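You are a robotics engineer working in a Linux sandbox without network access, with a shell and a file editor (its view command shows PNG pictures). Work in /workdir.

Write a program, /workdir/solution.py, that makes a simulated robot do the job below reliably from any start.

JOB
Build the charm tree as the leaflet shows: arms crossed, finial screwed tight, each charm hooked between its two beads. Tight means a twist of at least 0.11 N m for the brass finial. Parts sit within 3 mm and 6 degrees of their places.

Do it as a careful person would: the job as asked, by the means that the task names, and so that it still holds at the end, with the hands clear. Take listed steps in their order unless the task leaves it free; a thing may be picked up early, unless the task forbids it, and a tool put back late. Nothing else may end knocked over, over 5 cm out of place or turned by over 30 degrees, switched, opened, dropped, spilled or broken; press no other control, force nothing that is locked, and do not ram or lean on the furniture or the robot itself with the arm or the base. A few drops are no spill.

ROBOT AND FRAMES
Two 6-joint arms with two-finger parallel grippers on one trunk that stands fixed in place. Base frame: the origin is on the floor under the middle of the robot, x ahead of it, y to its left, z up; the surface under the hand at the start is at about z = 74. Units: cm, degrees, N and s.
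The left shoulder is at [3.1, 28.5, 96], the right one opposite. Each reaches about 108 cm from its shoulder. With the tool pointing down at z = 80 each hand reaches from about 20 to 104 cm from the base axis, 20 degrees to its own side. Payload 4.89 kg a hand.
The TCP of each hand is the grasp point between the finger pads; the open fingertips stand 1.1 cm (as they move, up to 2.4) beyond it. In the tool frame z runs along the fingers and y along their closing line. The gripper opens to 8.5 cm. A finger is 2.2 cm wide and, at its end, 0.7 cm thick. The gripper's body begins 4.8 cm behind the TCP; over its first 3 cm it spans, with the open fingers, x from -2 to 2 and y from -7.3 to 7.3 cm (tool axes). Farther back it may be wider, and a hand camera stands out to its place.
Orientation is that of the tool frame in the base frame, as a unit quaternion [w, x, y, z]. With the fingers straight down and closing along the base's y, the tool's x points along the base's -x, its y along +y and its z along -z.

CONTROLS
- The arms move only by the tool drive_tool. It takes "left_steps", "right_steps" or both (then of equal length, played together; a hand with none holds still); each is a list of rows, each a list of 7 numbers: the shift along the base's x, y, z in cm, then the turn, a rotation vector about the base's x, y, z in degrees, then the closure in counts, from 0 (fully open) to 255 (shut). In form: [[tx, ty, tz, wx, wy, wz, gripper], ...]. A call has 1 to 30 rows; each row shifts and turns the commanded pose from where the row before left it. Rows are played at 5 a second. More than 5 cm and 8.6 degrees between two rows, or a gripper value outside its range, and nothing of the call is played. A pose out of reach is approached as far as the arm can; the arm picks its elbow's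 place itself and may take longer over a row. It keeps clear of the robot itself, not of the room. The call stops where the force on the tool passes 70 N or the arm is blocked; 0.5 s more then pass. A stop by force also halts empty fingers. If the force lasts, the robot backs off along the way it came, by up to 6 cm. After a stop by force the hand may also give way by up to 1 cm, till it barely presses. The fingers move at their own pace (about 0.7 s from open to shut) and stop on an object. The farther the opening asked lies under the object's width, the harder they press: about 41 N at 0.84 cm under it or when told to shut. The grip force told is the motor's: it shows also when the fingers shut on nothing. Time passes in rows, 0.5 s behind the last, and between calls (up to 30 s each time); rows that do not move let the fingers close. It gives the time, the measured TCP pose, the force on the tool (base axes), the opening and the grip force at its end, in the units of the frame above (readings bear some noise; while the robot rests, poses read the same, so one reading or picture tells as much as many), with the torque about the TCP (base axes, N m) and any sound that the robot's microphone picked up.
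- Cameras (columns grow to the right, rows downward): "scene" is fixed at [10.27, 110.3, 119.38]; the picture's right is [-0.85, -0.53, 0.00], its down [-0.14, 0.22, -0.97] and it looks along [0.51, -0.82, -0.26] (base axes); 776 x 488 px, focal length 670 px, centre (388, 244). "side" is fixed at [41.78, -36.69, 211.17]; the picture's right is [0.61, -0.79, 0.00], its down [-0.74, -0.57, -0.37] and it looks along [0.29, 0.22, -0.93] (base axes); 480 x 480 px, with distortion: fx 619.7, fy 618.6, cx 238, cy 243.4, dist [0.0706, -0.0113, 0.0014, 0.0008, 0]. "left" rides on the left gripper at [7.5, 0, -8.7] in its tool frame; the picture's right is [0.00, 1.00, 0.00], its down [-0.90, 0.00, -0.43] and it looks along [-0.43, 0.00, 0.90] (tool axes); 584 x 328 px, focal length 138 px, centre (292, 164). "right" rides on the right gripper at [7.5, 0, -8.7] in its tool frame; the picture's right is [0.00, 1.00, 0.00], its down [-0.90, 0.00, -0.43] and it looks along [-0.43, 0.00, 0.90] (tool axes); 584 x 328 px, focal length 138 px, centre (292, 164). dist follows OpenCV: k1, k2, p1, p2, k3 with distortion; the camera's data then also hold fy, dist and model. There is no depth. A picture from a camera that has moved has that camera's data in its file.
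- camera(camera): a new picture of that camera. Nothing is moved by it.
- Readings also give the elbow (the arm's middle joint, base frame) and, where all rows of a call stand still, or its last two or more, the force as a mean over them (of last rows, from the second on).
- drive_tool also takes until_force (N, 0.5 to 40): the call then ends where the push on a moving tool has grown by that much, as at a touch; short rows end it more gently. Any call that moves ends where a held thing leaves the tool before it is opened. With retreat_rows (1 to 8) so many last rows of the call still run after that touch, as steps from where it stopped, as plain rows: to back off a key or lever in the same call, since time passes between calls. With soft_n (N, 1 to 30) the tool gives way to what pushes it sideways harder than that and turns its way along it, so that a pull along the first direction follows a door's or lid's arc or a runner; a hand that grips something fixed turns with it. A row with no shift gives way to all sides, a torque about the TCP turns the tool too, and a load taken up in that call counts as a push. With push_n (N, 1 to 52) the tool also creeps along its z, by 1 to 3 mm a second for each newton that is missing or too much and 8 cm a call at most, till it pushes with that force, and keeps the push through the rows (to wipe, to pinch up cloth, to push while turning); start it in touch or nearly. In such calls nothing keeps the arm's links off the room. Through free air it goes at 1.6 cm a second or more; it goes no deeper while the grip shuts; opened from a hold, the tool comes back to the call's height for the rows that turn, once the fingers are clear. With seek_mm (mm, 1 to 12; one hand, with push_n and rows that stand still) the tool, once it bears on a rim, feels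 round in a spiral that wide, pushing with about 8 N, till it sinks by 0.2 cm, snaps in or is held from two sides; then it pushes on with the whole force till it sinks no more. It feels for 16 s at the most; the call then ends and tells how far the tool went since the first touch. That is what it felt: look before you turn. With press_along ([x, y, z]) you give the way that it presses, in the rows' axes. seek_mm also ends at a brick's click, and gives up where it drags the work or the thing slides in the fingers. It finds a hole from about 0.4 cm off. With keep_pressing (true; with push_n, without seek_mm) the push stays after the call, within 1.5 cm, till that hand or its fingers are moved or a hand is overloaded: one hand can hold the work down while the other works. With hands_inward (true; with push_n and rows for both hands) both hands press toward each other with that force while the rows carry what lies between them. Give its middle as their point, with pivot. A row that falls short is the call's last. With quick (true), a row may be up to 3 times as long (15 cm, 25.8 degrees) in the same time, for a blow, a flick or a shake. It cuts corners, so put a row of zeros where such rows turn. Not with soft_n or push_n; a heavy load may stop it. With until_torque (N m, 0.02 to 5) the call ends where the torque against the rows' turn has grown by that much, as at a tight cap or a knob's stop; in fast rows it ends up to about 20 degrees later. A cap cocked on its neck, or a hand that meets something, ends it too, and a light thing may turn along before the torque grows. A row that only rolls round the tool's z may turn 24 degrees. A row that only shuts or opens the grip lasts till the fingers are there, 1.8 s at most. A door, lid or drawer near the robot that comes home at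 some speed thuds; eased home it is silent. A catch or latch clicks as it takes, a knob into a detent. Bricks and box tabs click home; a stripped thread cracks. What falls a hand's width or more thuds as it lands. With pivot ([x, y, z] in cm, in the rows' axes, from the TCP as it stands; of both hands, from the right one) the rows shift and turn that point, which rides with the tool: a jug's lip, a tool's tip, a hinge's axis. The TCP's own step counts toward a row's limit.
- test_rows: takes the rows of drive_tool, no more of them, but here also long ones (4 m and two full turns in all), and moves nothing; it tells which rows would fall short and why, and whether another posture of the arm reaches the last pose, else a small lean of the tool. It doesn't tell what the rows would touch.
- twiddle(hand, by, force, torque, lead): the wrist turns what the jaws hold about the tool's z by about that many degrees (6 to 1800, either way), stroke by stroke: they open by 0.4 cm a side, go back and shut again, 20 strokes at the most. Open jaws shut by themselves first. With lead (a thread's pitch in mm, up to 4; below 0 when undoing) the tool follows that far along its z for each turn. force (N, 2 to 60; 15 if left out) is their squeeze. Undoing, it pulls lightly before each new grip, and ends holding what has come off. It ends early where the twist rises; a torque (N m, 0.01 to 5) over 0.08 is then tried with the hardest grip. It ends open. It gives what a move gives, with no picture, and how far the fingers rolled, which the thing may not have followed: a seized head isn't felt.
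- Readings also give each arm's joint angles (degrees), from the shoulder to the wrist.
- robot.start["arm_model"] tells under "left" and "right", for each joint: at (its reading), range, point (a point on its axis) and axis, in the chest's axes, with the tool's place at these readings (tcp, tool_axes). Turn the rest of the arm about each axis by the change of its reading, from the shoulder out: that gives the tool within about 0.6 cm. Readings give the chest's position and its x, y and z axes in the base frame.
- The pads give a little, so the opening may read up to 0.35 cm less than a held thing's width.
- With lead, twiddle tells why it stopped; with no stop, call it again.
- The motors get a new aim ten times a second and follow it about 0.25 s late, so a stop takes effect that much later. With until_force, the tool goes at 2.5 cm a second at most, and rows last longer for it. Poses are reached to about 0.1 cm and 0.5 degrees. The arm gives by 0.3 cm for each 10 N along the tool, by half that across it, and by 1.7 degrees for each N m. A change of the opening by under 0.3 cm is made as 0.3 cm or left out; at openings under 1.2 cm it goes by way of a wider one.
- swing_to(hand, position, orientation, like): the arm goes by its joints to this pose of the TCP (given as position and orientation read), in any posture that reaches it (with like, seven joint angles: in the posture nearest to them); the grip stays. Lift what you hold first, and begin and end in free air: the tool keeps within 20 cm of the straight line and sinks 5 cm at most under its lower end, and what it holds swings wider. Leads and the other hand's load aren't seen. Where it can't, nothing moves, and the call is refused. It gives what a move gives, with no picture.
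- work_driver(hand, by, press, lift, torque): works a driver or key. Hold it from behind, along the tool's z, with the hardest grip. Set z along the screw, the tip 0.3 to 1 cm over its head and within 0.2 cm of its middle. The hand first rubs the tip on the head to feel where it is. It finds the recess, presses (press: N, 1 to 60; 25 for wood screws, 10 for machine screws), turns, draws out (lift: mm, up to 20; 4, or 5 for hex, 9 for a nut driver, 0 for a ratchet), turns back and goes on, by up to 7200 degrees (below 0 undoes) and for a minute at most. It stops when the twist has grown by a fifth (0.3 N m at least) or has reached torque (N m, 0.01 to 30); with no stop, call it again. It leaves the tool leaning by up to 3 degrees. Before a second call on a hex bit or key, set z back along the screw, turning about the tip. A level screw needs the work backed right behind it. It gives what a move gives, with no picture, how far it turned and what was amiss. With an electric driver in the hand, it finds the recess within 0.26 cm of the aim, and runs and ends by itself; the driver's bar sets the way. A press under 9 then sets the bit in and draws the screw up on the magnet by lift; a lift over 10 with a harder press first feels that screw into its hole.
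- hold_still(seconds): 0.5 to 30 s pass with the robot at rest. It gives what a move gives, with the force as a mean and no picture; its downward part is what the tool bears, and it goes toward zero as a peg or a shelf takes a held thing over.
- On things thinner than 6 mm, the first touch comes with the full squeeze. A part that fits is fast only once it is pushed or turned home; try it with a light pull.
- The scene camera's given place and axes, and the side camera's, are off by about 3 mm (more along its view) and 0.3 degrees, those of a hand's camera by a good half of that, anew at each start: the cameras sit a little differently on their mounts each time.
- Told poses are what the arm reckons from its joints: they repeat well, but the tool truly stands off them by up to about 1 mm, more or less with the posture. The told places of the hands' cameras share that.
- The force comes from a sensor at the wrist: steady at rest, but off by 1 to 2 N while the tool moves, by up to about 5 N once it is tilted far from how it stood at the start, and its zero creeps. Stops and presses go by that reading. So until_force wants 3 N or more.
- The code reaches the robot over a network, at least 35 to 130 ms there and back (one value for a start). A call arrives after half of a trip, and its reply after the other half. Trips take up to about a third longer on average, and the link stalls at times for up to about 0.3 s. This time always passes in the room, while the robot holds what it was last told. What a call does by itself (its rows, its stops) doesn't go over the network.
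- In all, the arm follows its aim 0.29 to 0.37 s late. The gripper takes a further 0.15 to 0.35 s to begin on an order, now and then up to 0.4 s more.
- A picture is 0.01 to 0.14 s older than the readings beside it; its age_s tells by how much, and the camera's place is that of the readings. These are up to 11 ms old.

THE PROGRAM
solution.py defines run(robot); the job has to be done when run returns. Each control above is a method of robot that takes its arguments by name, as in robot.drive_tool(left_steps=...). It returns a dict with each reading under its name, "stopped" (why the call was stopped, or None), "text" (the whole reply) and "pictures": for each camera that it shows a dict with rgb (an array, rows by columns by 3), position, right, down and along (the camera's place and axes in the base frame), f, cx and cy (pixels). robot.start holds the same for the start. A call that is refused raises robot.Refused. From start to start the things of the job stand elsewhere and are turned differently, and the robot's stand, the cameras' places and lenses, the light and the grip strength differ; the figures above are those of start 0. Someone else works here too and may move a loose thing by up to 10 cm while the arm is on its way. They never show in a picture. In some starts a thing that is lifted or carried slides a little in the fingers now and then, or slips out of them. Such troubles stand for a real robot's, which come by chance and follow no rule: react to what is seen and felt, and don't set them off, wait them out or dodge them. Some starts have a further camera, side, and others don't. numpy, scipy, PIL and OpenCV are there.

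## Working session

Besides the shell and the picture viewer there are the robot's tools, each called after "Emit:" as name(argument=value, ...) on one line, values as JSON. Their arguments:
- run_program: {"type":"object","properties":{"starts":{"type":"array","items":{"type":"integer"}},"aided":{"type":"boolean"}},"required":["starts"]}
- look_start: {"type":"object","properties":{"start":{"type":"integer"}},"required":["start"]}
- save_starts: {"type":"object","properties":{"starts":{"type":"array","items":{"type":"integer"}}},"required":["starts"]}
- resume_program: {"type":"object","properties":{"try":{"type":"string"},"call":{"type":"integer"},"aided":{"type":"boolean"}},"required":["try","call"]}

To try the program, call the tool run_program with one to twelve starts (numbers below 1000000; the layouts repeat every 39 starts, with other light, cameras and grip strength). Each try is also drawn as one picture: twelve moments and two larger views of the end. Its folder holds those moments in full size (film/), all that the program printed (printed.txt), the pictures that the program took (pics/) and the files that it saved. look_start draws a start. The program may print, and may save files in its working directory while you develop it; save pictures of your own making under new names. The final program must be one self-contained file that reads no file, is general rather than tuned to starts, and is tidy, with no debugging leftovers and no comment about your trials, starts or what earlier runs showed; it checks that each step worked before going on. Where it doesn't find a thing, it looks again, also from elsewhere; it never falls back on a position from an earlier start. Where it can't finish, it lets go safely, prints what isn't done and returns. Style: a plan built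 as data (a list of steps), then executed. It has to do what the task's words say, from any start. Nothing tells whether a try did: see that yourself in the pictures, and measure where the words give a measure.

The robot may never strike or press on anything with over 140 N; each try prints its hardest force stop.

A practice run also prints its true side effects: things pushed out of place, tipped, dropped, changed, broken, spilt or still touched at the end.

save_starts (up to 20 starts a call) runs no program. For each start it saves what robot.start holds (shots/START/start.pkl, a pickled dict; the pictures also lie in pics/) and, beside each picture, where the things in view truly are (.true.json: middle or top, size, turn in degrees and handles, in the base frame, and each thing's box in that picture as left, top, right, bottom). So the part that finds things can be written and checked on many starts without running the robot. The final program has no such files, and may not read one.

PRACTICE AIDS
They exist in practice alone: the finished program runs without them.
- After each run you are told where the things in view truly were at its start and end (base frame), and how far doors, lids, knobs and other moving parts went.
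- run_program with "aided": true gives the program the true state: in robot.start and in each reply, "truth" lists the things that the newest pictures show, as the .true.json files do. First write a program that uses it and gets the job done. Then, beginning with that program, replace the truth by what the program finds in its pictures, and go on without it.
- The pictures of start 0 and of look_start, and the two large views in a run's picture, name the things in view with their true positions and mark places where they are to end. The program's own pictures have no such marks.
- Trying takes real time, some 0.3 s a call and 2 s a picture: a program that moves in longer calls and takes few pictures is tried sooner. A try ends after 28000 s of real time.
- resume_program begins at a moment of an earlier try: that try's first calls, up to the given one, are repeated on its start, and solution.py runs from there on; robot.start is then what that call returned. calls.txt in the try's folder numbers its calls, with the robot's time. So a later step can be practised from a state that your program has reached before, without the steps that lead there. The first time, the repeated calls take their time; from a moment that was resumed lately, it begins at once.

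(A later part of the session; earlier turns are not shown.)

```bash
cd /workdir && ls && wc -l src/* && cat src/a_head.py src/b_parts.py
```

```text
body.py
build.py
dev.py
edges.json
explib.py
lib.py
pics
runs
shots
show.py
solution.py
src
start0
study.py
tools.py
v
   82 src/a_head.py
  172 src/b_parts.py
  165 src/c_arm.py
  172 src/d_bench.py
  247 src/e_view.py
  130 src/f_find.py
  112 src/g_robot.py
   15 src/y_plan.py
   15 src/z_rec.py
    6 src/z_survey.py
 1116 total
"""Build the charm tree: foot, mast, crossed arms with the spacer between them, finial and eight charms.

The parts are found by fitting solid models to the pictures of the two hand cameras. Grips and paths
are chosen against a model of the arms and of everything seen on the table. PLAN, at the end of the
file, lists the steps; each is checked before the next begins. Units are cm, degrees, N and N m.
"""
from collections import namedtuple
from itertools import product

import cv2
import numpy as np
from numpy.linalg import inv, norm
from scipy.spatial.distance import cdist
from scipy.spatial.transform import Rotation

TABLE = 74.0
HANDS = ('left', 'right')


class Setback(Exception):
    """A step did not go as meant, and has to be begun anew."""


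# ---------------------------------------------------------------------------------------------------
# Poses, as 4 x 4 matrices
# ---------------------------------------------------------------------------------------------------

def shift(x=0.0, y=0.0, z=0.0):
    pose = np.eye(4)
    pose[:3, 3] = x, y, z
    return pose


def turn(x=0.0, y=0.0, z=0.0):
    """The turn by a rotation vector."""
    pose = np.eye(4)
    pose[:3, :3] = cv2.Rodrigues(np.radians([x, y, z]))[0]
    return pose


def place(pose, points):
    """Points given in the frame of a pose, in the frame that the pose is given in."""
    return np.asarray(points) @ pose[:3, :3].T + pose[:3, 3]


def heading(pose):
    return np.degrees(np.arctan2(pose[1, 0], pose[0, 0]))


def angle(a, b):
    return np.degrees(np.arccos(np.clip(np.dot(a, b) / (norm(a) * norm(b)), -1, 1)))


def lean(pose):
    return angle(pose[:3, 2], (0, 0, 1))


def gap(a, b):
    return norm(a[:3, 3] - b[:3, 3])


def step_between(a, b):
    """The shift and the rotation vector, in base axes, that take pose a to pose b."""
    rotation = Rotation.from_matrix(b[:3, :3] @ a[:3, :3].T)
    return np.r_[b[:3, 3] - a[:3, 3], rotation.as_rotvec(degrees=True)]


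def stepped(pose, step):
    """The pose after a shift and a turn about its own origin."""
    moved = turn(*step[3:]) @ pose
    moved[:3, 3] = pose[:3, 3] + step[:3]
    return moved


def line(a, b, stride, swing=7.0):
    """Poses on the straight way from a to b, without a, at most a stride and a swing apart."""
    step = step_between(a, b)
    count = int(np.ceil(max(norm(step[:3]) / stride, norm(step[3:]) / swing, 1e-6)))
    return [stepped(a, step * (k + 1) / count) for k in range(count)]


DOWN = turn(y=180)


# ---------------------------------------------------------------------------------------------------
# The parts. Each has its z upward when it stands; its origin is at the middle of its underside,
# a charm's at the middle of its hook's loop, which opens toward x.
# ---------------------------------------------------------------------------------------------------

Solid = namedtuple('Solid', 'colour points flat')
Model = namedtuple('Model', 'solids balls marks rests turns width grips')
Rest = namedtuple('Rest', 'pose yaws')
Grip = namedtuple('Grip', 'pose cost askew', defaults=(0, 0))

FINGERTIP = 2.35
GAPS = (5.6, 11.2)


def box(colour, x, y, z, flat=False):
    """A box of half sizes, or of ranges, along each axis."""
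    ranges = [(-size, size) if np.isscalar(size) else size for size in (x, y, z)]
    return Solid(colour, np.array(list(product(*ranges)), float), flat)


def lathe(colour, profile, pose=np.eye(4), flat=False, sides=16):
    """A convex solid turned about z from (radius, height) pairs."""
    around = np.arange(sides) * 2 * np.pi / sides
    rings = [np.c_[r * np.cos(around), r * np.sin(around), np.full(sides, z)] for r, z in profile]
    return Solid(colour, place(pose, np.vstack(rings)), flat)


def band(colour, path, thickness, width):
    """A strip bent along a path of (x, z) points, as a list of solids."""
    solids = []
    for a, b in zip(np.array(path[:-1]), np.array(path[1:])):
        side = np.array([a[1] - b[1], b[0] - a[0]]) * thickness / 2 / norm(b - a)
        corners = [(x, y * width / 2, z) for x, z in (a + side, a - side, b + side, b - side) for y in (-1, 1)]
        solids.append(Solid(colour, np.array(corners), False))
    return solids


def chain(start, end, radius, spacing=None):
    """Balls (x, y, z, radius) in a row, which stand for a shape when room is checked."""
    count = int(np.ceil(norm(np.subtract(end, start)) / (spacing or 1.2 * radius))) + 1
    return np.c_[np.linspace(start, end, count), np.full(count, radius)]


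def ring(reach, height, radius, count):
    around = (np.arange(count) + 0.5) * 2 * np.pi / count
    return np.c_[reach * np.cos(around), reach * np.sin(around), np.full(count, height), np.full(count, radius)]


def slab(x, y, height):
    r = height / 2
    return np.vstack([chain((u, r - y, r), (u, y - r, r), r, 2.2) for u in np.linspace(r - x, x - r, int(x) - 1)])


def grips(yaws, tilts, low, inset=0.85, ideal=0):
    """Tool poses on a part's axis, tilted about the closing line; a tilt over 0 brings the camera low.

    The pads reach down to the height low, and their tips lie inset beyond the axis.
    """
    found = []
    for yaw, tilt in product(yaws, tilts):
        slope = np.radians(abs(tilt))
        height = low + inset * np.cos(slope) + 1.1 * np.sin(slope)
        pose = shift(z=height) @ turn(z=yaw) @ turn(y=-tilt) @ DOWN @ shift(z=inset - FINGERTIP)
        found.append(Grip(pose, abs(tilt - ideal) / 30))
    return found


def lying(height, middle, span):
    """The rest of a part on its side, with the given point of its axis over the origin."""
    return Rest(shift(z=height) @ turn(y=90) @ shift(z=-middle), range(0, span, 6))


def foot_model():
    solids = [lathe('dark', [(7.2, 0), (7.2, 1.0), (6.2, 1.6)], flat=True, sides=40),
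              lathe('gold', [(5.95, 1.61)], flat=True, sides=40),
              lathe('dark', [(5.65, 1.62)], flat=True, sides=40),
              box('dark', 2, 2, (1.6, 3.6), flat=True)]
    balls = np.vstack([ring(6.4, 0.8, 0.85, 32), ring(4.2, 0.7, 0.95, 12), ring(1.4, 2.5, 1.15, 4)])
    marks = [('dark', (x, y, 1.0)) for x, y, _, _ in np.vstack([ring(6.5, 0, 0, 12), ring(3.5, 0, 0, 6)])]
    square = range(0, 360, 90)
    return Model(solids, balls, marks, [Rest(np.eye(4), (0,))], square, 4.0,
                 grips(square, (0, 20, -20, 35, -35), 2.0))


def mast_model():
    shaft, post = np.linspace(1.9, 14.4, 5), np.linspace(14.4, 21.05, 6)
    solids = [box('wood', 0.7, 0.7, (0, 1.8), flat=True), lathe('gold', [(0.3, 21.05), (0.3, 22.3)], sides=8)]
    solids += [box('red', 1, 1, ends) for ends in zip(shaft, shaft[1:])]
    solids += [box('wood', 0.5, 0.5, ends) for ends in zip(post, post[1:])]
    balls = np.vstack([chain((0, 0, 1.1), (0, 0, 13.3), 1.15), chain((0, 0, 14.8), (0, 0, 21.7), 0.6)])
    square = range(0, 360, 90)
    holds = [grip for low in (7.5, 10) for grip in grips(square, (50, 60, 70, 80), low, 1.9, 45)]
    holds += grips(square, (90, -90), 8, ideal=45)
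    holds += [Grip(grip.pose, 2 + abs(askew) / 12, askew)
              for askew in (0, 10, -10, 17, -17) for grip in grips(square, (62,), 11.3)]
    marks = [('red', (0, 0, z)) for z in np.linspace(2.5, 14, 8)] + [('wood', (0, 0, z)) for z in (16, 18, 20)]
    return Model(solids, balls, marks, [Rest(shift(z=0.7), (0,)), lying(1.0, 8, 360)], square, 2.0, holds)


def arm_model():
    solids = [box('dark', 1.3, 1.3, (0, 1.4))]
    beads = [middle + side for middle in GAPS for side in (-0.9, 0.9)]
    for way in (-90, 90):
        axis = shift(z=0.7) @ turn(y=way)
        solids += [lathe('gold', [(0.45, b - 0.45), (0.65, b - 0.15), (0.65, b + 0.15), (0.45, b + 0.45)], axis)
                   for b in beads]
        solids += [lathe('dark', [(0.4, start), (0.4, end - 0.45)], axis)
                   for start, end in zip([1.3] + [b + 0.45 for b in beads], beads)]
    balls = np.vstack([chain((-12, 0, 0.7), (12, 0, 0.7), 0.62, 0.9), ring(0.9, 0.7, 0.7, 4)])
    marks = [('gold', (side * b, 0, 0.7)) for b in beads for side in (-1, 1)]
    marks += [('dark', (side * x, y, 0.7)) for side in (-1, 1) for x, y in ((0.8, 0.8), (0.8, -0.8), (2.2, 0), (3.4, 0), (8.4, 0))]
    return Model(solids, balls, marks, [Rest(np.eye(4), range(0, 180, 3))], (0, 180), 2.6,
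                 grips((0, 180), (0, 20, -20, 35, -35), 0.2))


def spacer_model():
    solids = [lathe('red', [(1.0, 0), (1.2, 0.25), (1.2, 3.75), (1.0, 4.0)])]
    around = range(0, 360, 15)
    holds = grips(around, (0, 20, 35, -20, -35, -50, -60, -70), 1.0, 1.1) + grips(around, (90, -90), 0.9)
    return Model(solids, chain((0, 0, 1.1), (0, 0, 2.9), 1.2), [('red', (0, 0, z)) for z in (0.4, 1.4, 2.6, 3.4)],
                 [Rest(np.eye(4), (0,)), lying(1.2, 2, 180)], around, 2.4, holds)


def finial_model():
    solids = [lathe('gold', [(1.3, 0), (1.47, 0.2), (1.47, 1.45), (1.1, 2.1), (0.45, 2.7)]),
              lathe('gold', [(0.45, 2.7), (0.05, 3.4)], sides=8)]
    around = range(0, 360, 15)
    holds = grips(around, (0, 20, 35, -20, -35, -50, -60, -70, 90, -90), 0.25)
    balls = np.array([(0, 0, 1.2, 1.45), (0, 0, 2.8, 0.5)])
    marks = [('gold', (x, y, z)) for x, y, z, _ in ring(0.8, 0.8, 0, 4)] + [('gold', (0, 0, 2.3))]
    return Model(solids, balls, marks, [Rest(np.eye(4), (0,)), lying(1.47, 1.2, 360)], around, 2.95, holds)


def charm_model(colour, pouch):
    loop = [(-0.87 * np.cos(a), 0.87 * np.sin(a)) for a in np.linspace(0, np.pi, 6)]
    solids = band('gold', [(0, -3.5), (0, -2.6), (-0.87, -1.15)] + loop + [(0.87, -0.3)], 0.2, 0.7)
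    if pouch:
        solids += [lathe(colour, [(0.8, -7.6), (1.6, -7.1), (2.0, -6.1), (1.75, -5.1), (0.7, -3.9)]),
                   lathe(colour, [(0.7, -3.9), (1.05, -3.2)])]
    else:
        up = np.linspace(-1.35, 1.35, 8)
        solids += [lathe(colour, zip(1.9 * np.cos(up), 1.9 * np.sin(up) - 5.5))]
    balls = np.vstack([[(0, 0, 0, 0.95), (-0.4, 0, -1.7, 0.6), (0, 0, -3.2, 0.9), (0, 0, -5.7, 2.0)],
                       chain((0, 0, -9.4), (0, 0, -8.2), 0.6)])
    holds = grips((90, 270), (0,), -0.55) + grips((90, 270), (10, -10, 20, -20, 30, -30), -0.8)
    marks = [(colour, (x, y, z)) for x, y, z, _ in ring(1.1, -5.7, 0, 6)] + [(colour, (0, 0, -4.6))]
    return Model(solids, balls, marks, [Rest(shift(z=10.4), (0,))], (0,), 1.9, holds)


def block_model(x, y, height):
    marks = [('wood', (u, v, height)) for u, v in product((0.6 - x, 0, x - 0.6), np.linspace(0.6 - y, y - 0.6, 5))]
    return Model([box('wood', x, y, (0, height), flat=True)], slab(x, y, height), marks,
                 [Rest(np.eye(4), range(0, 90 if x == y else 180, 4))], (0, 180), 0, [])


CHARMS = {'yellow': True, 'red': False, 'green': True, 'blue': False}
MODELS = {'foot': foot_model(), 'mast': mast_model(), 'arm': arm_model(), 'spacer': spacer_model(),
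          'finial': finial_model(), 'mast block': block_model(3.5, 3.5, 2.6), 'charm block': block_model(6.5, 13, 3.0),
          **{colour + ' charm': charm_model(colour, pouch) for colour, pouch in CHARMS.items()}}


class Thing:
    """A part or block that has been seen; seat is its pose on the tree once it is built in."""

    def __init__(self, kind, pose):
        self.kind, self.model, self.pose, self.seat = kind, MODELS[kind], pose, None

    def balls(self, pose=None):
        balls = self.model.balls
        return np.c_[place(self.pose if pose is None else pose, balls[:, :3]), balls[:, 3]]
```

```bash
cd /workdir && cat src/c_arm.py src/d_bench.py
```

```text
# ---------------------------------------------------------------------------------------------------
# The robot's arms: joints, room, and paths
# ---------------------------------------------------------------------------------------------------

SHOULDER = np.array([6.0, 42.0, 96.0])
UPPER_ARM, FOREARM, SIDESTEP, WRIST, TOOL = 42.5, 39.2, 13.4, 10.0, 24.2
JOINT_LOW = np.array([-100, -80, 12, -55, 18, -168])
JOINT_HIGH = np.array([100, 105, 150, 262, 162, 168])
JOINT_TRAVEL = np.array([1.3, 1.2, 0.8, 0.5, 0.45, 0.2])


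def fingertip(width):
    """How far the fingertips stand beyond the TCP at an opening."""
    return np.sqrt(5.715 ** 2 - (width / 2 - 0.51) ** 2) - 3.26


def gripper_boxes(width):
    """The gripper's half toward the tool's y: rows of x, y and z ranges and the room each box needs."""
    tip, face = fingertip(width), width / 2
    return np.array([(-1.1, 1.1, face, face + 0.75, tip - 2.0, tip, 0.0),
                     (-1.35, 1.35, face, face + 1.3, tip - 3.6, tip - 2.0, 0.0),
                     (-2.0, 2.0, face, face + 3.2, -4.85, tip - 3.6, 0.2),
                     (-2.0, 2.0, -1.0, min(face + 4.3, 7.3), -6.3, -4.85, 0.0),
                     (-2.0, 2.0, -1.0, 7.3, -10.0, -6.3, 0.3),
                     (-5.3, -3.0, -1.0, 2.0, -11.8, -8.0, 0.1),
                     (6.2, 9.9, -1.0, 1.5, -11.8, -8.0, 0.5),
                     (3.0, 7.0, -1.0, 0.7, -14.0, -10.0, 0.5)])


class Arm:
    """One arm. Its six joints are reckoned as the left arm's; the right arm is its mirror image."""

    def __init__(self, hand):
        self.mirror = np.diag([1.0, 1.0 if hand == 'left' else -1.0, 1.0, 1.0])

    def joints(self, poses):
        """The joint angles for each tool pose; a row of NaN where it is out of reach."""
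        poses = self.mirror @ np.reshape(poses, (-1, 4, 4)) @ self.mirror
        x, z = poses[:, :3, 0], poses[:, :3, 2]
        centre = poses[:, :3, 3] - TOOL * z - SHOULDER
        with np.errstate(invalid='ignore', divide='ignore'):
            swing = np.arctan2(centre[:, 1], centre[:, 0]) + np.arcsin(SIDESTEP / norm(centre[:, :2], axis=1))
            ahead, aside = self.plane(swing)
            bend = np.arccos(-(z * aside).sum(1))
            link = np.cross(z, aside) / np.sin(bend)[:, None]
            pitch = np.arctan2((link * ahead).sum(1), link[:, 2])
            out, up = (centre * ahead).sum(1) - WRIST * np.sin(pitch), centre[:, 2] - WRIST * np.cos(pitch)
            elbow = np.arccos((out ** 2 + up ** 2 - UPPER_ARM ** 2 - FOREARM ** 2) / (2 * UPPER_ARM * FOREARM))
            lift = np.arctan2(out, up) - np.arctan2(FOREARM * np.sin(elbow), UPPER_ARM + FOREARM * np.cos(elbow))
            roll = np.arctan2((x * np.cross(z, link)).sum(1), -(x * link).sum(1))
            angles = np.degrees(np.c_[-swing, lift, elbow, lift + elbow - pitch + np.pi / 2, bend, roll])
            angles[:, 3] = (angles[:, 3] + 80) % 360 - 80
            angles[~((angles >= JOINT_LOW) & (angles <= JOINT_HIGH)).all(1)] = np.nan
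        return angles

    @staticmethod
    def plane(swing):
        zero = np.zeros_like(swing)
        return np.c_[np.cos(swing), np.sin(swing), zero], np.c_[-np.sin(swing), np.cos(swing), zero]

    def shape(self, angles):
        """For each row of joint angles, the tool pose and balls that cover the links, shoulder first."""
        swing, lift, elbow, wrist, bend, roll = np.radians(np.reshape(angles, (-1, 6))).T
        ahead, aside = self.plane(-swing)

        def way(pitch):
            return ahead * np.sin(pitch)[:, None] + np.outer(np.cos(pitch), (0, 0, 1))

        pitch = lift + elbow - wrist + np.pi / 2
        link = way(pitch)
        z = way(pitch + np.pi / 2) * np.sin(bend)[:, None] - aside * np.cos(bend)[:, None]
        x = np.cross(z, link) * np.sin(roll)[:, None] - link * np.cos(roll)[:, None]
        knee = SHOULDER + UPPER_ARM * way(lift)
        first = knee + FOREARM * way(lift + elbow)
        second = first - SIDESTEP * aside
        centre = second + WRIST * link
        poses = np.tile(np.eye(4), (len(z), 1, 1))
        poses[:, :3] = np.stack([x, np.cross(z, x), z, centre + TOOL * z], axis=2)
        links = [(SHOULDER - SIDESTEP * aside, knee - SIDESTEP * aside, 6.5, 6), (knee, first, 5.5, 8),
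                 (first + 2 * aside, second, 5.0, 4), (second - 2 * link, centre + 2 * link, 5.0, 4),
                 (centre - 2 * z, centre + (TOOL - 12.5) * z, 4.2, 5)]
        balls = np.stack([np.c_[a + (b - a) * share, np.full(len(z), radius)]
                          for a, b, radius, count in links for share in np.linspace(0, 1, count)], axis=1)
        return self.mirror @ poses @ self.mirror, balls @ self.mirror

    def balls(self, pose):
        """The whole arm with its gripper, as something for the other arm to keep clear of."""
        tool = np.array([(0, 0, -2, 7.0), (0, 0, -8, 8.5), (8, 0, -10, 4.5)])
        links = np.nan_to_num(self.shape(self.joints(pose))[1][0])
        return np.vstack([links + (0, 0, 0, 2.0), np.c_[place(pose, tool[:, :3]), tool[:, 3]]])

    def room(self, angles, width, obstacles, edge, load=None):
        """The spare room at each row of joint angles; under 0, something would be touched.

        The table begins at x = edge. A load is given as balls in the tool's frame.
        """
        poses, links = self.shape(angles)
        boxes = gripper_boxes(width)
        low, high, need = boxes[:, 0:6:2], boxes[:, 1:6:2], boxes[:, 6]
        corners = np.array([list(product(b[0:2], (-b[3], b[3]), b[4:6])) for b in boxes])
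        heights = np.einsum('nk,bck->nbc', poses[:, 2, :3], corners).min(2) + poses[:, 2, 3:] - TABLE
        spare = np.minimum((heights[:, 2:] - 1.0).min(1), 12 * heights[:, :2].min(1))
        beside = np.maximum(edge - links[..., 0], 0)
        spare = np.minimum(spare, (np.hypot(beside, np.maximum(links[..., 2] - TABLE, 0)) - links[..., 3]).min(1) - 1.5)
        for k, (pose, link) in enumerate(zip(poses, links)):
            local = (np.vstack([obstacles, link[:14]])[:, :3] - pose[:3, 3]) @ pose[:3, :3]
            radii = np.r_[obstacles[:, 3], link[:14, 3] + 1.5]
            near = norm(local - (0, 0, -6), axis=1) < radii + 15
            if near.any():
                points = local[near, None]
                points[..., 1] = abs(points[..., 1])
                outside = norm(np.maximum(np.maximum(low - points, points - high), 0), axis=2)
                spare[k] = min(spare[k], (outside - radii[near, None] - need).min())
            spare[k] = min(spare[k], apart(link[6:], obstacles) - 1.0)
            if load is not None:
                carried = np.c_[place(pose, load[:, :3]), load[:, 3]]
                spare[k] = min(spare[k], apart(carried, obstacles), 1.0 + (carried[:, 2] - carried[:, 3]).min() - TABLE)
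        return spare

    def route(self, start, goal, width, obstacles, edge, load=None):
        """Tool poses of a short, clear way from start to goal; a load stays over the table where it can."""
        ends = self.joints([start, goal])
        if np.isnan(ends).any():
            return None
        at_ends = np.minimum(self.room(ends, width, obstacles, edge, load), 2.0)
        best, best_cost = None, np.inf
        for corners in sorted(self.detours(start, goal, ends), key=travel):
            if travel(corners) >= best_cost:
                break
            angles = np.vstack([np.linspace(a, b, int(travel([a, b]) / 1.2) + 2) for a, b in zip(corners, corners[1:])])
            poses = self.shape(angles)[0]
            need = np.minimum(2.0, np.min([spare - 0.25 + 0.15 * norm(poses[:, :3, 3] - end[:3, 3], axis=1)
                                           for spare, end in zip(at_ends, (start, goal))], axis=0))
            if all((self.room(angles[part], width, obstacles, edge, load) >= need[part]).all()
                   for part in (np.s_[2::5], np.s_[:])):
                overhang = 0 if load is None else max(0, edge + 6 - poses[:, 0, 3].min())
                if travel(corners) + 8 * overhang < best_cost:
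                    best, best_cost = poses, travel(corners) + 8 * overhang
        return best

    def detours(self, start, goal, ends):
        """Ways between two postures, as lists of joint angles: straight, raised, and drawn in."""
        yield ends
        middle = self.shape(ends.mean(0))[0][0]
        for height, pull in product(range(82, 126, 4), (0, 6, 14, -6)):
            poses = [shift(-pull, 0, max(0, height - pose[2, 3])) @ pose for pose in (start, middle, goal)]
            stops = self.joints(poses)
            for chosen in ([0], [1], [2], [0, 2], [0, 1, 2]):
                if not np.isnan(stops[chosen]).any():
                    yield np.vstack([ends[0], stops[chosen], ends[1]])


def apart(a, b):
    """The least distance between two sets of balls."""
    return (cdist(a[:, :3], b[:, :3]) - a[:, 3:] - b[:, 3]).min()


def travel(corners):
    """Roughly the length of a way through rows of joint angles."""
    return norm(np.diff(corners, axis=0) * JOINT_TRAVEL, axis=1).sum()


ARMS = {hand: Arm(hand) for hand in HANDS}


# ---------------------------------------------------------------------------------------------------
# The bench: what stands where, and the choice of grips and of the tree's site
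# ---------------------------------------------------------------------------------------------------

Transfer = namedtuple('Transfer', 'cost hand thing grip goal')

OPEN_TO_TAKE, OPEN_TO_LEAVE = 2.0, 1.2
BACK_OFF, LIFT = 6.0, 3.2


def strain(hand, poses, width, obstacles, edge, load=None):
    """How awkward a short run of tool poses is: 0 when easy, infinite when it cannot be done."""
    angles = ARMS[hand].joints(poses)
    if np.isnan(angles).any() or abs(np.diff(angles, axis=0)).max(initial=0) > 45:
        return np.inf
    spare = ARMS[hand].room(angles, width, obstacles, edge, load).min()
    if spare < 0:
        return np.inf
    margin = np.minimum(angles - JOINT_LOW, JOINT_HIGH - angles).min(0)
    return 1.5 * max(0, 1 - spare) + np.maximum(0, 1 - margin / 18).sum()


def gripping(thing, grip):
    """The tool's pose to take a thing; one taken askew turns square as the fingers shut."""
    return thing.pose @ turn(z=grip.askew) @ grip.pose


def way_in(pose):
    return [pose @ shift(z=-back) for back in (BACK_OFF, BACK_OFF / 2, 0)]


class Bench:
    """The things seen on the table, and the x of its near edge."""

    def __init__(self, things=(), edge=0.0):
        self.things, self.edge = list(things), edge

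    def all(self, kind):
        return [thing for thing in self.things if thing.kind == kind]

    def loose(self, kind):
        return [thing for thing in self.all(kind) if thing.seat is None]

    def tree(self):
        return [thing for thing in self.things if thing.seat is not None]

    def balls(self, without=()):
        return np.vstack([thing.balls() for thing in self.things if thing not in without] + [(0, 0, 0, 0)])

    def copy(self):
        things = [Thing(thing.kind, thing.pose) for thing in self.things]
        for thing, source in zip(things, self.things):
            thing.seat = source.seat
        return Bench(things, self.edge)

    def taking(self, hand, thing, grip):
        pose = gripping(thing, grip)
        return strain(hand, way_in(pose) + [shift(z=LIFT) @ pose], thing.model.width + OPEN_TO_TAKE,
                      self.balls(), self.edge)

    def leaving(self, hand, thing, grip, goal, way):
        """The strain of bringing a thing along a way of offsets to a goal, letting go and backing off."""
        poses = [goal @ offset @ grip for offset in way]
        others = self.balls([thing])
        cost = strain(hand, poses[:-1], thing.model.width, others, self.edge)
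        if cost < np.inf:
            cost = max(cost, strain(hand, way_in(poses[-1]), thing.model.width + OPEN_TO_LEAVE,
                                    np.vstack([others, thing.balls(goal @ way[-1])]), self.edge))
            loose = self.balls([thing] + self.tree())
            if min(apart(thing.balls(goal @ offset), loose) for offset in way) < 0.4:
                return np.inf
        return cost

    def transfer(self, things, goals, way, hands=HANDS, grip=None):
        """The easiest way to bring one of the things to one of the goals, given as (pose, cost).

        With a grip, the thing is in the hand already.
        """
        options = []
        for hand, thing in product(hands, things if goals else []):
            holds = thing.model.grips if grip is None else [Grip(grip)]
            starts = ARMS[hand].joints([gripping(thing, hold) for hold in holds])
            ends = ARMS[hand].joints([goal @ way[0] @ hold.pose for hold in holds for goal, _ in goals])
            ends = ends.reshape(len(holds), len(goals), 6)
            costs = (norm((ends - starts[:, None]) * JOINT_TRAVEL, axis=2) + 0.15 * abs(ends[..., 5])) / 100
            costs += np.add.outer([hold.cost for hold in holds], [cost for _, cost in goals])
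            options += [(costs[i, k], hand, thing, i, holds[i], goals[k][0])
                        for i, k in np.argwhere(np.isfinite(costs))]
        best, taking = Transfer(np.inf, None, None, None, None), {}
        for cost, hand, thing, index, hold, goal in sorted(options, key=lambda option: option[0]):
            if cost >= best.cost:
                break
            if (hand, thing, index) not in taking:
                taking[hand, thing, index] = self.taking(hand, thing, hold) if grip is None else 0
            cost += taking[hand, thing, index]
            if cost < best.cost:
                cost += self.leaving(hand, thing, hold.pose, goal, way)
                if cost < best.cost:
                    best = Transfer(cost, hand, thing, hold, goal)
        return best

    def free_spots(self, radius, without, liking, count, keep_off=np.zeros((0, 4))):
        """Up to count well-spread (cost, x, y) with room for a disc, the best liked first."""
        others = np.vstack([self.balls(without), keep_off])
        spots, chosen = [], []
        for x, y in product(np.arange(self.edge + radius + 2, self.edge + 33, 1.5), np.arange(-14, 42, 1.5)):
            room = (norm(others[:, :2] - (x, y), axis=1) - others[:, 3]).min() - radius
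            if room > 1.0:
                spots.append((liking(x, y) + 2 * max(0, 1 - room / 5), x, y))
        for cost, x, y in sorted(spots):
            if len(chosen) < count and all(np.hypot(x - u, y - v) > 4 for _, u, v in chosen):
                chosen.append((cost, x, y))
        return chosen

    def in_the_way(self, site):
        """The small loose parts that stand on a site for the tree, or too close to it."""
        return [thing for thing in self.loose('spacer') + self.loose('finial') if gap(thing.pose, site) < 10.5]

    def resting_places(self, thing, site):
        """Goals on the bare table for a part, away from the tree's site."""
        reach = norm(thing.model.balls[:, :2], axis=1).max() + 2.5
        spots = self.free_spots(reach, [thing], lambda x, y: np.hypot(x - self.edge - 16, y - 18) / 15, 4,
                                np.array([(*site[:3, 3], 12.0)]))
        return [(shift(x, y, TABLE) @ turn(z=yaw), cost) for cost, x, y in spots for yaw in thing.model.turns]

    def rehearse(self, steps, site, limit):
        """What all the steps would cost with the tree at a site; infinite from the limit on."""
        bench = self.copy()
        moves = [([thing], bench.resting_places(thing, site), SETTING, None) for thing in bench.in_the_way(site)]
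        total = 2.0 * len(moves)
        for things, goals, way, seat in moves + [(step.kind, goals_for(step, site), step.way, step.seat) for step in steps]:
            best = bench.transfer(things if seat is None else bench.loose(things), goals, way)
            total += best.cost
            if total >= limit:
                return np.inf
            best.thing.pose, best.thing.seat = best.goal, seat
        return total

    def choose_site(self, steps):
        """Where, and how turned, the foot should stand so that every step is within easy reach."""
        foot = self.all('foot')[0]

        def liking(x, y):
            here = shift(x, y, TABLE)
            return np.hypot(max(x - 66, 0), 0.7 * y) / 4 + 2 * len(self.in_the_way(here)) + gap(here, foot.pose) / 30

        best, best_cost = None, np.inf
        small = self.loose('spacer') + self.loose('finial')
        for rank, (_, x, y) in enumerate(self.free_spots(7.2, [foot] + small, liking, 14)):
            for yaw in (45, 135, 0, 90) if rank < 4 or best is None else ():
                site = shift(x, y, TABLE) @ turn(z=yaw)
                crowding = 3 * max(0, 1 - apart(foot.balls(site), self.balls([foot] + self.in_the_way(site))) / 5)
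                cost = crowding + self.rehearse(steps, site, best_cost - crowding)
                if cost < best_cost:
                    best, best_cost = site, cost
        return best


def goals_for(step, site):
    """The poses, with their costs, in which a step's part may sit on a tree at a site."""
    if step.kind.endswith('charm'):
        return [(site @ step.seat, 0), (site @ step.seat @ turn(z=180), 0.7)]
    return [(site @ step.seat @ turn(z=yaw), 0) for yaw in MODELS[step.kind].turns]


def sinking(*heights):
    return [shift(z=height) for height in heights]


SETTING = sinking(1.5, 0.6, 0)
```

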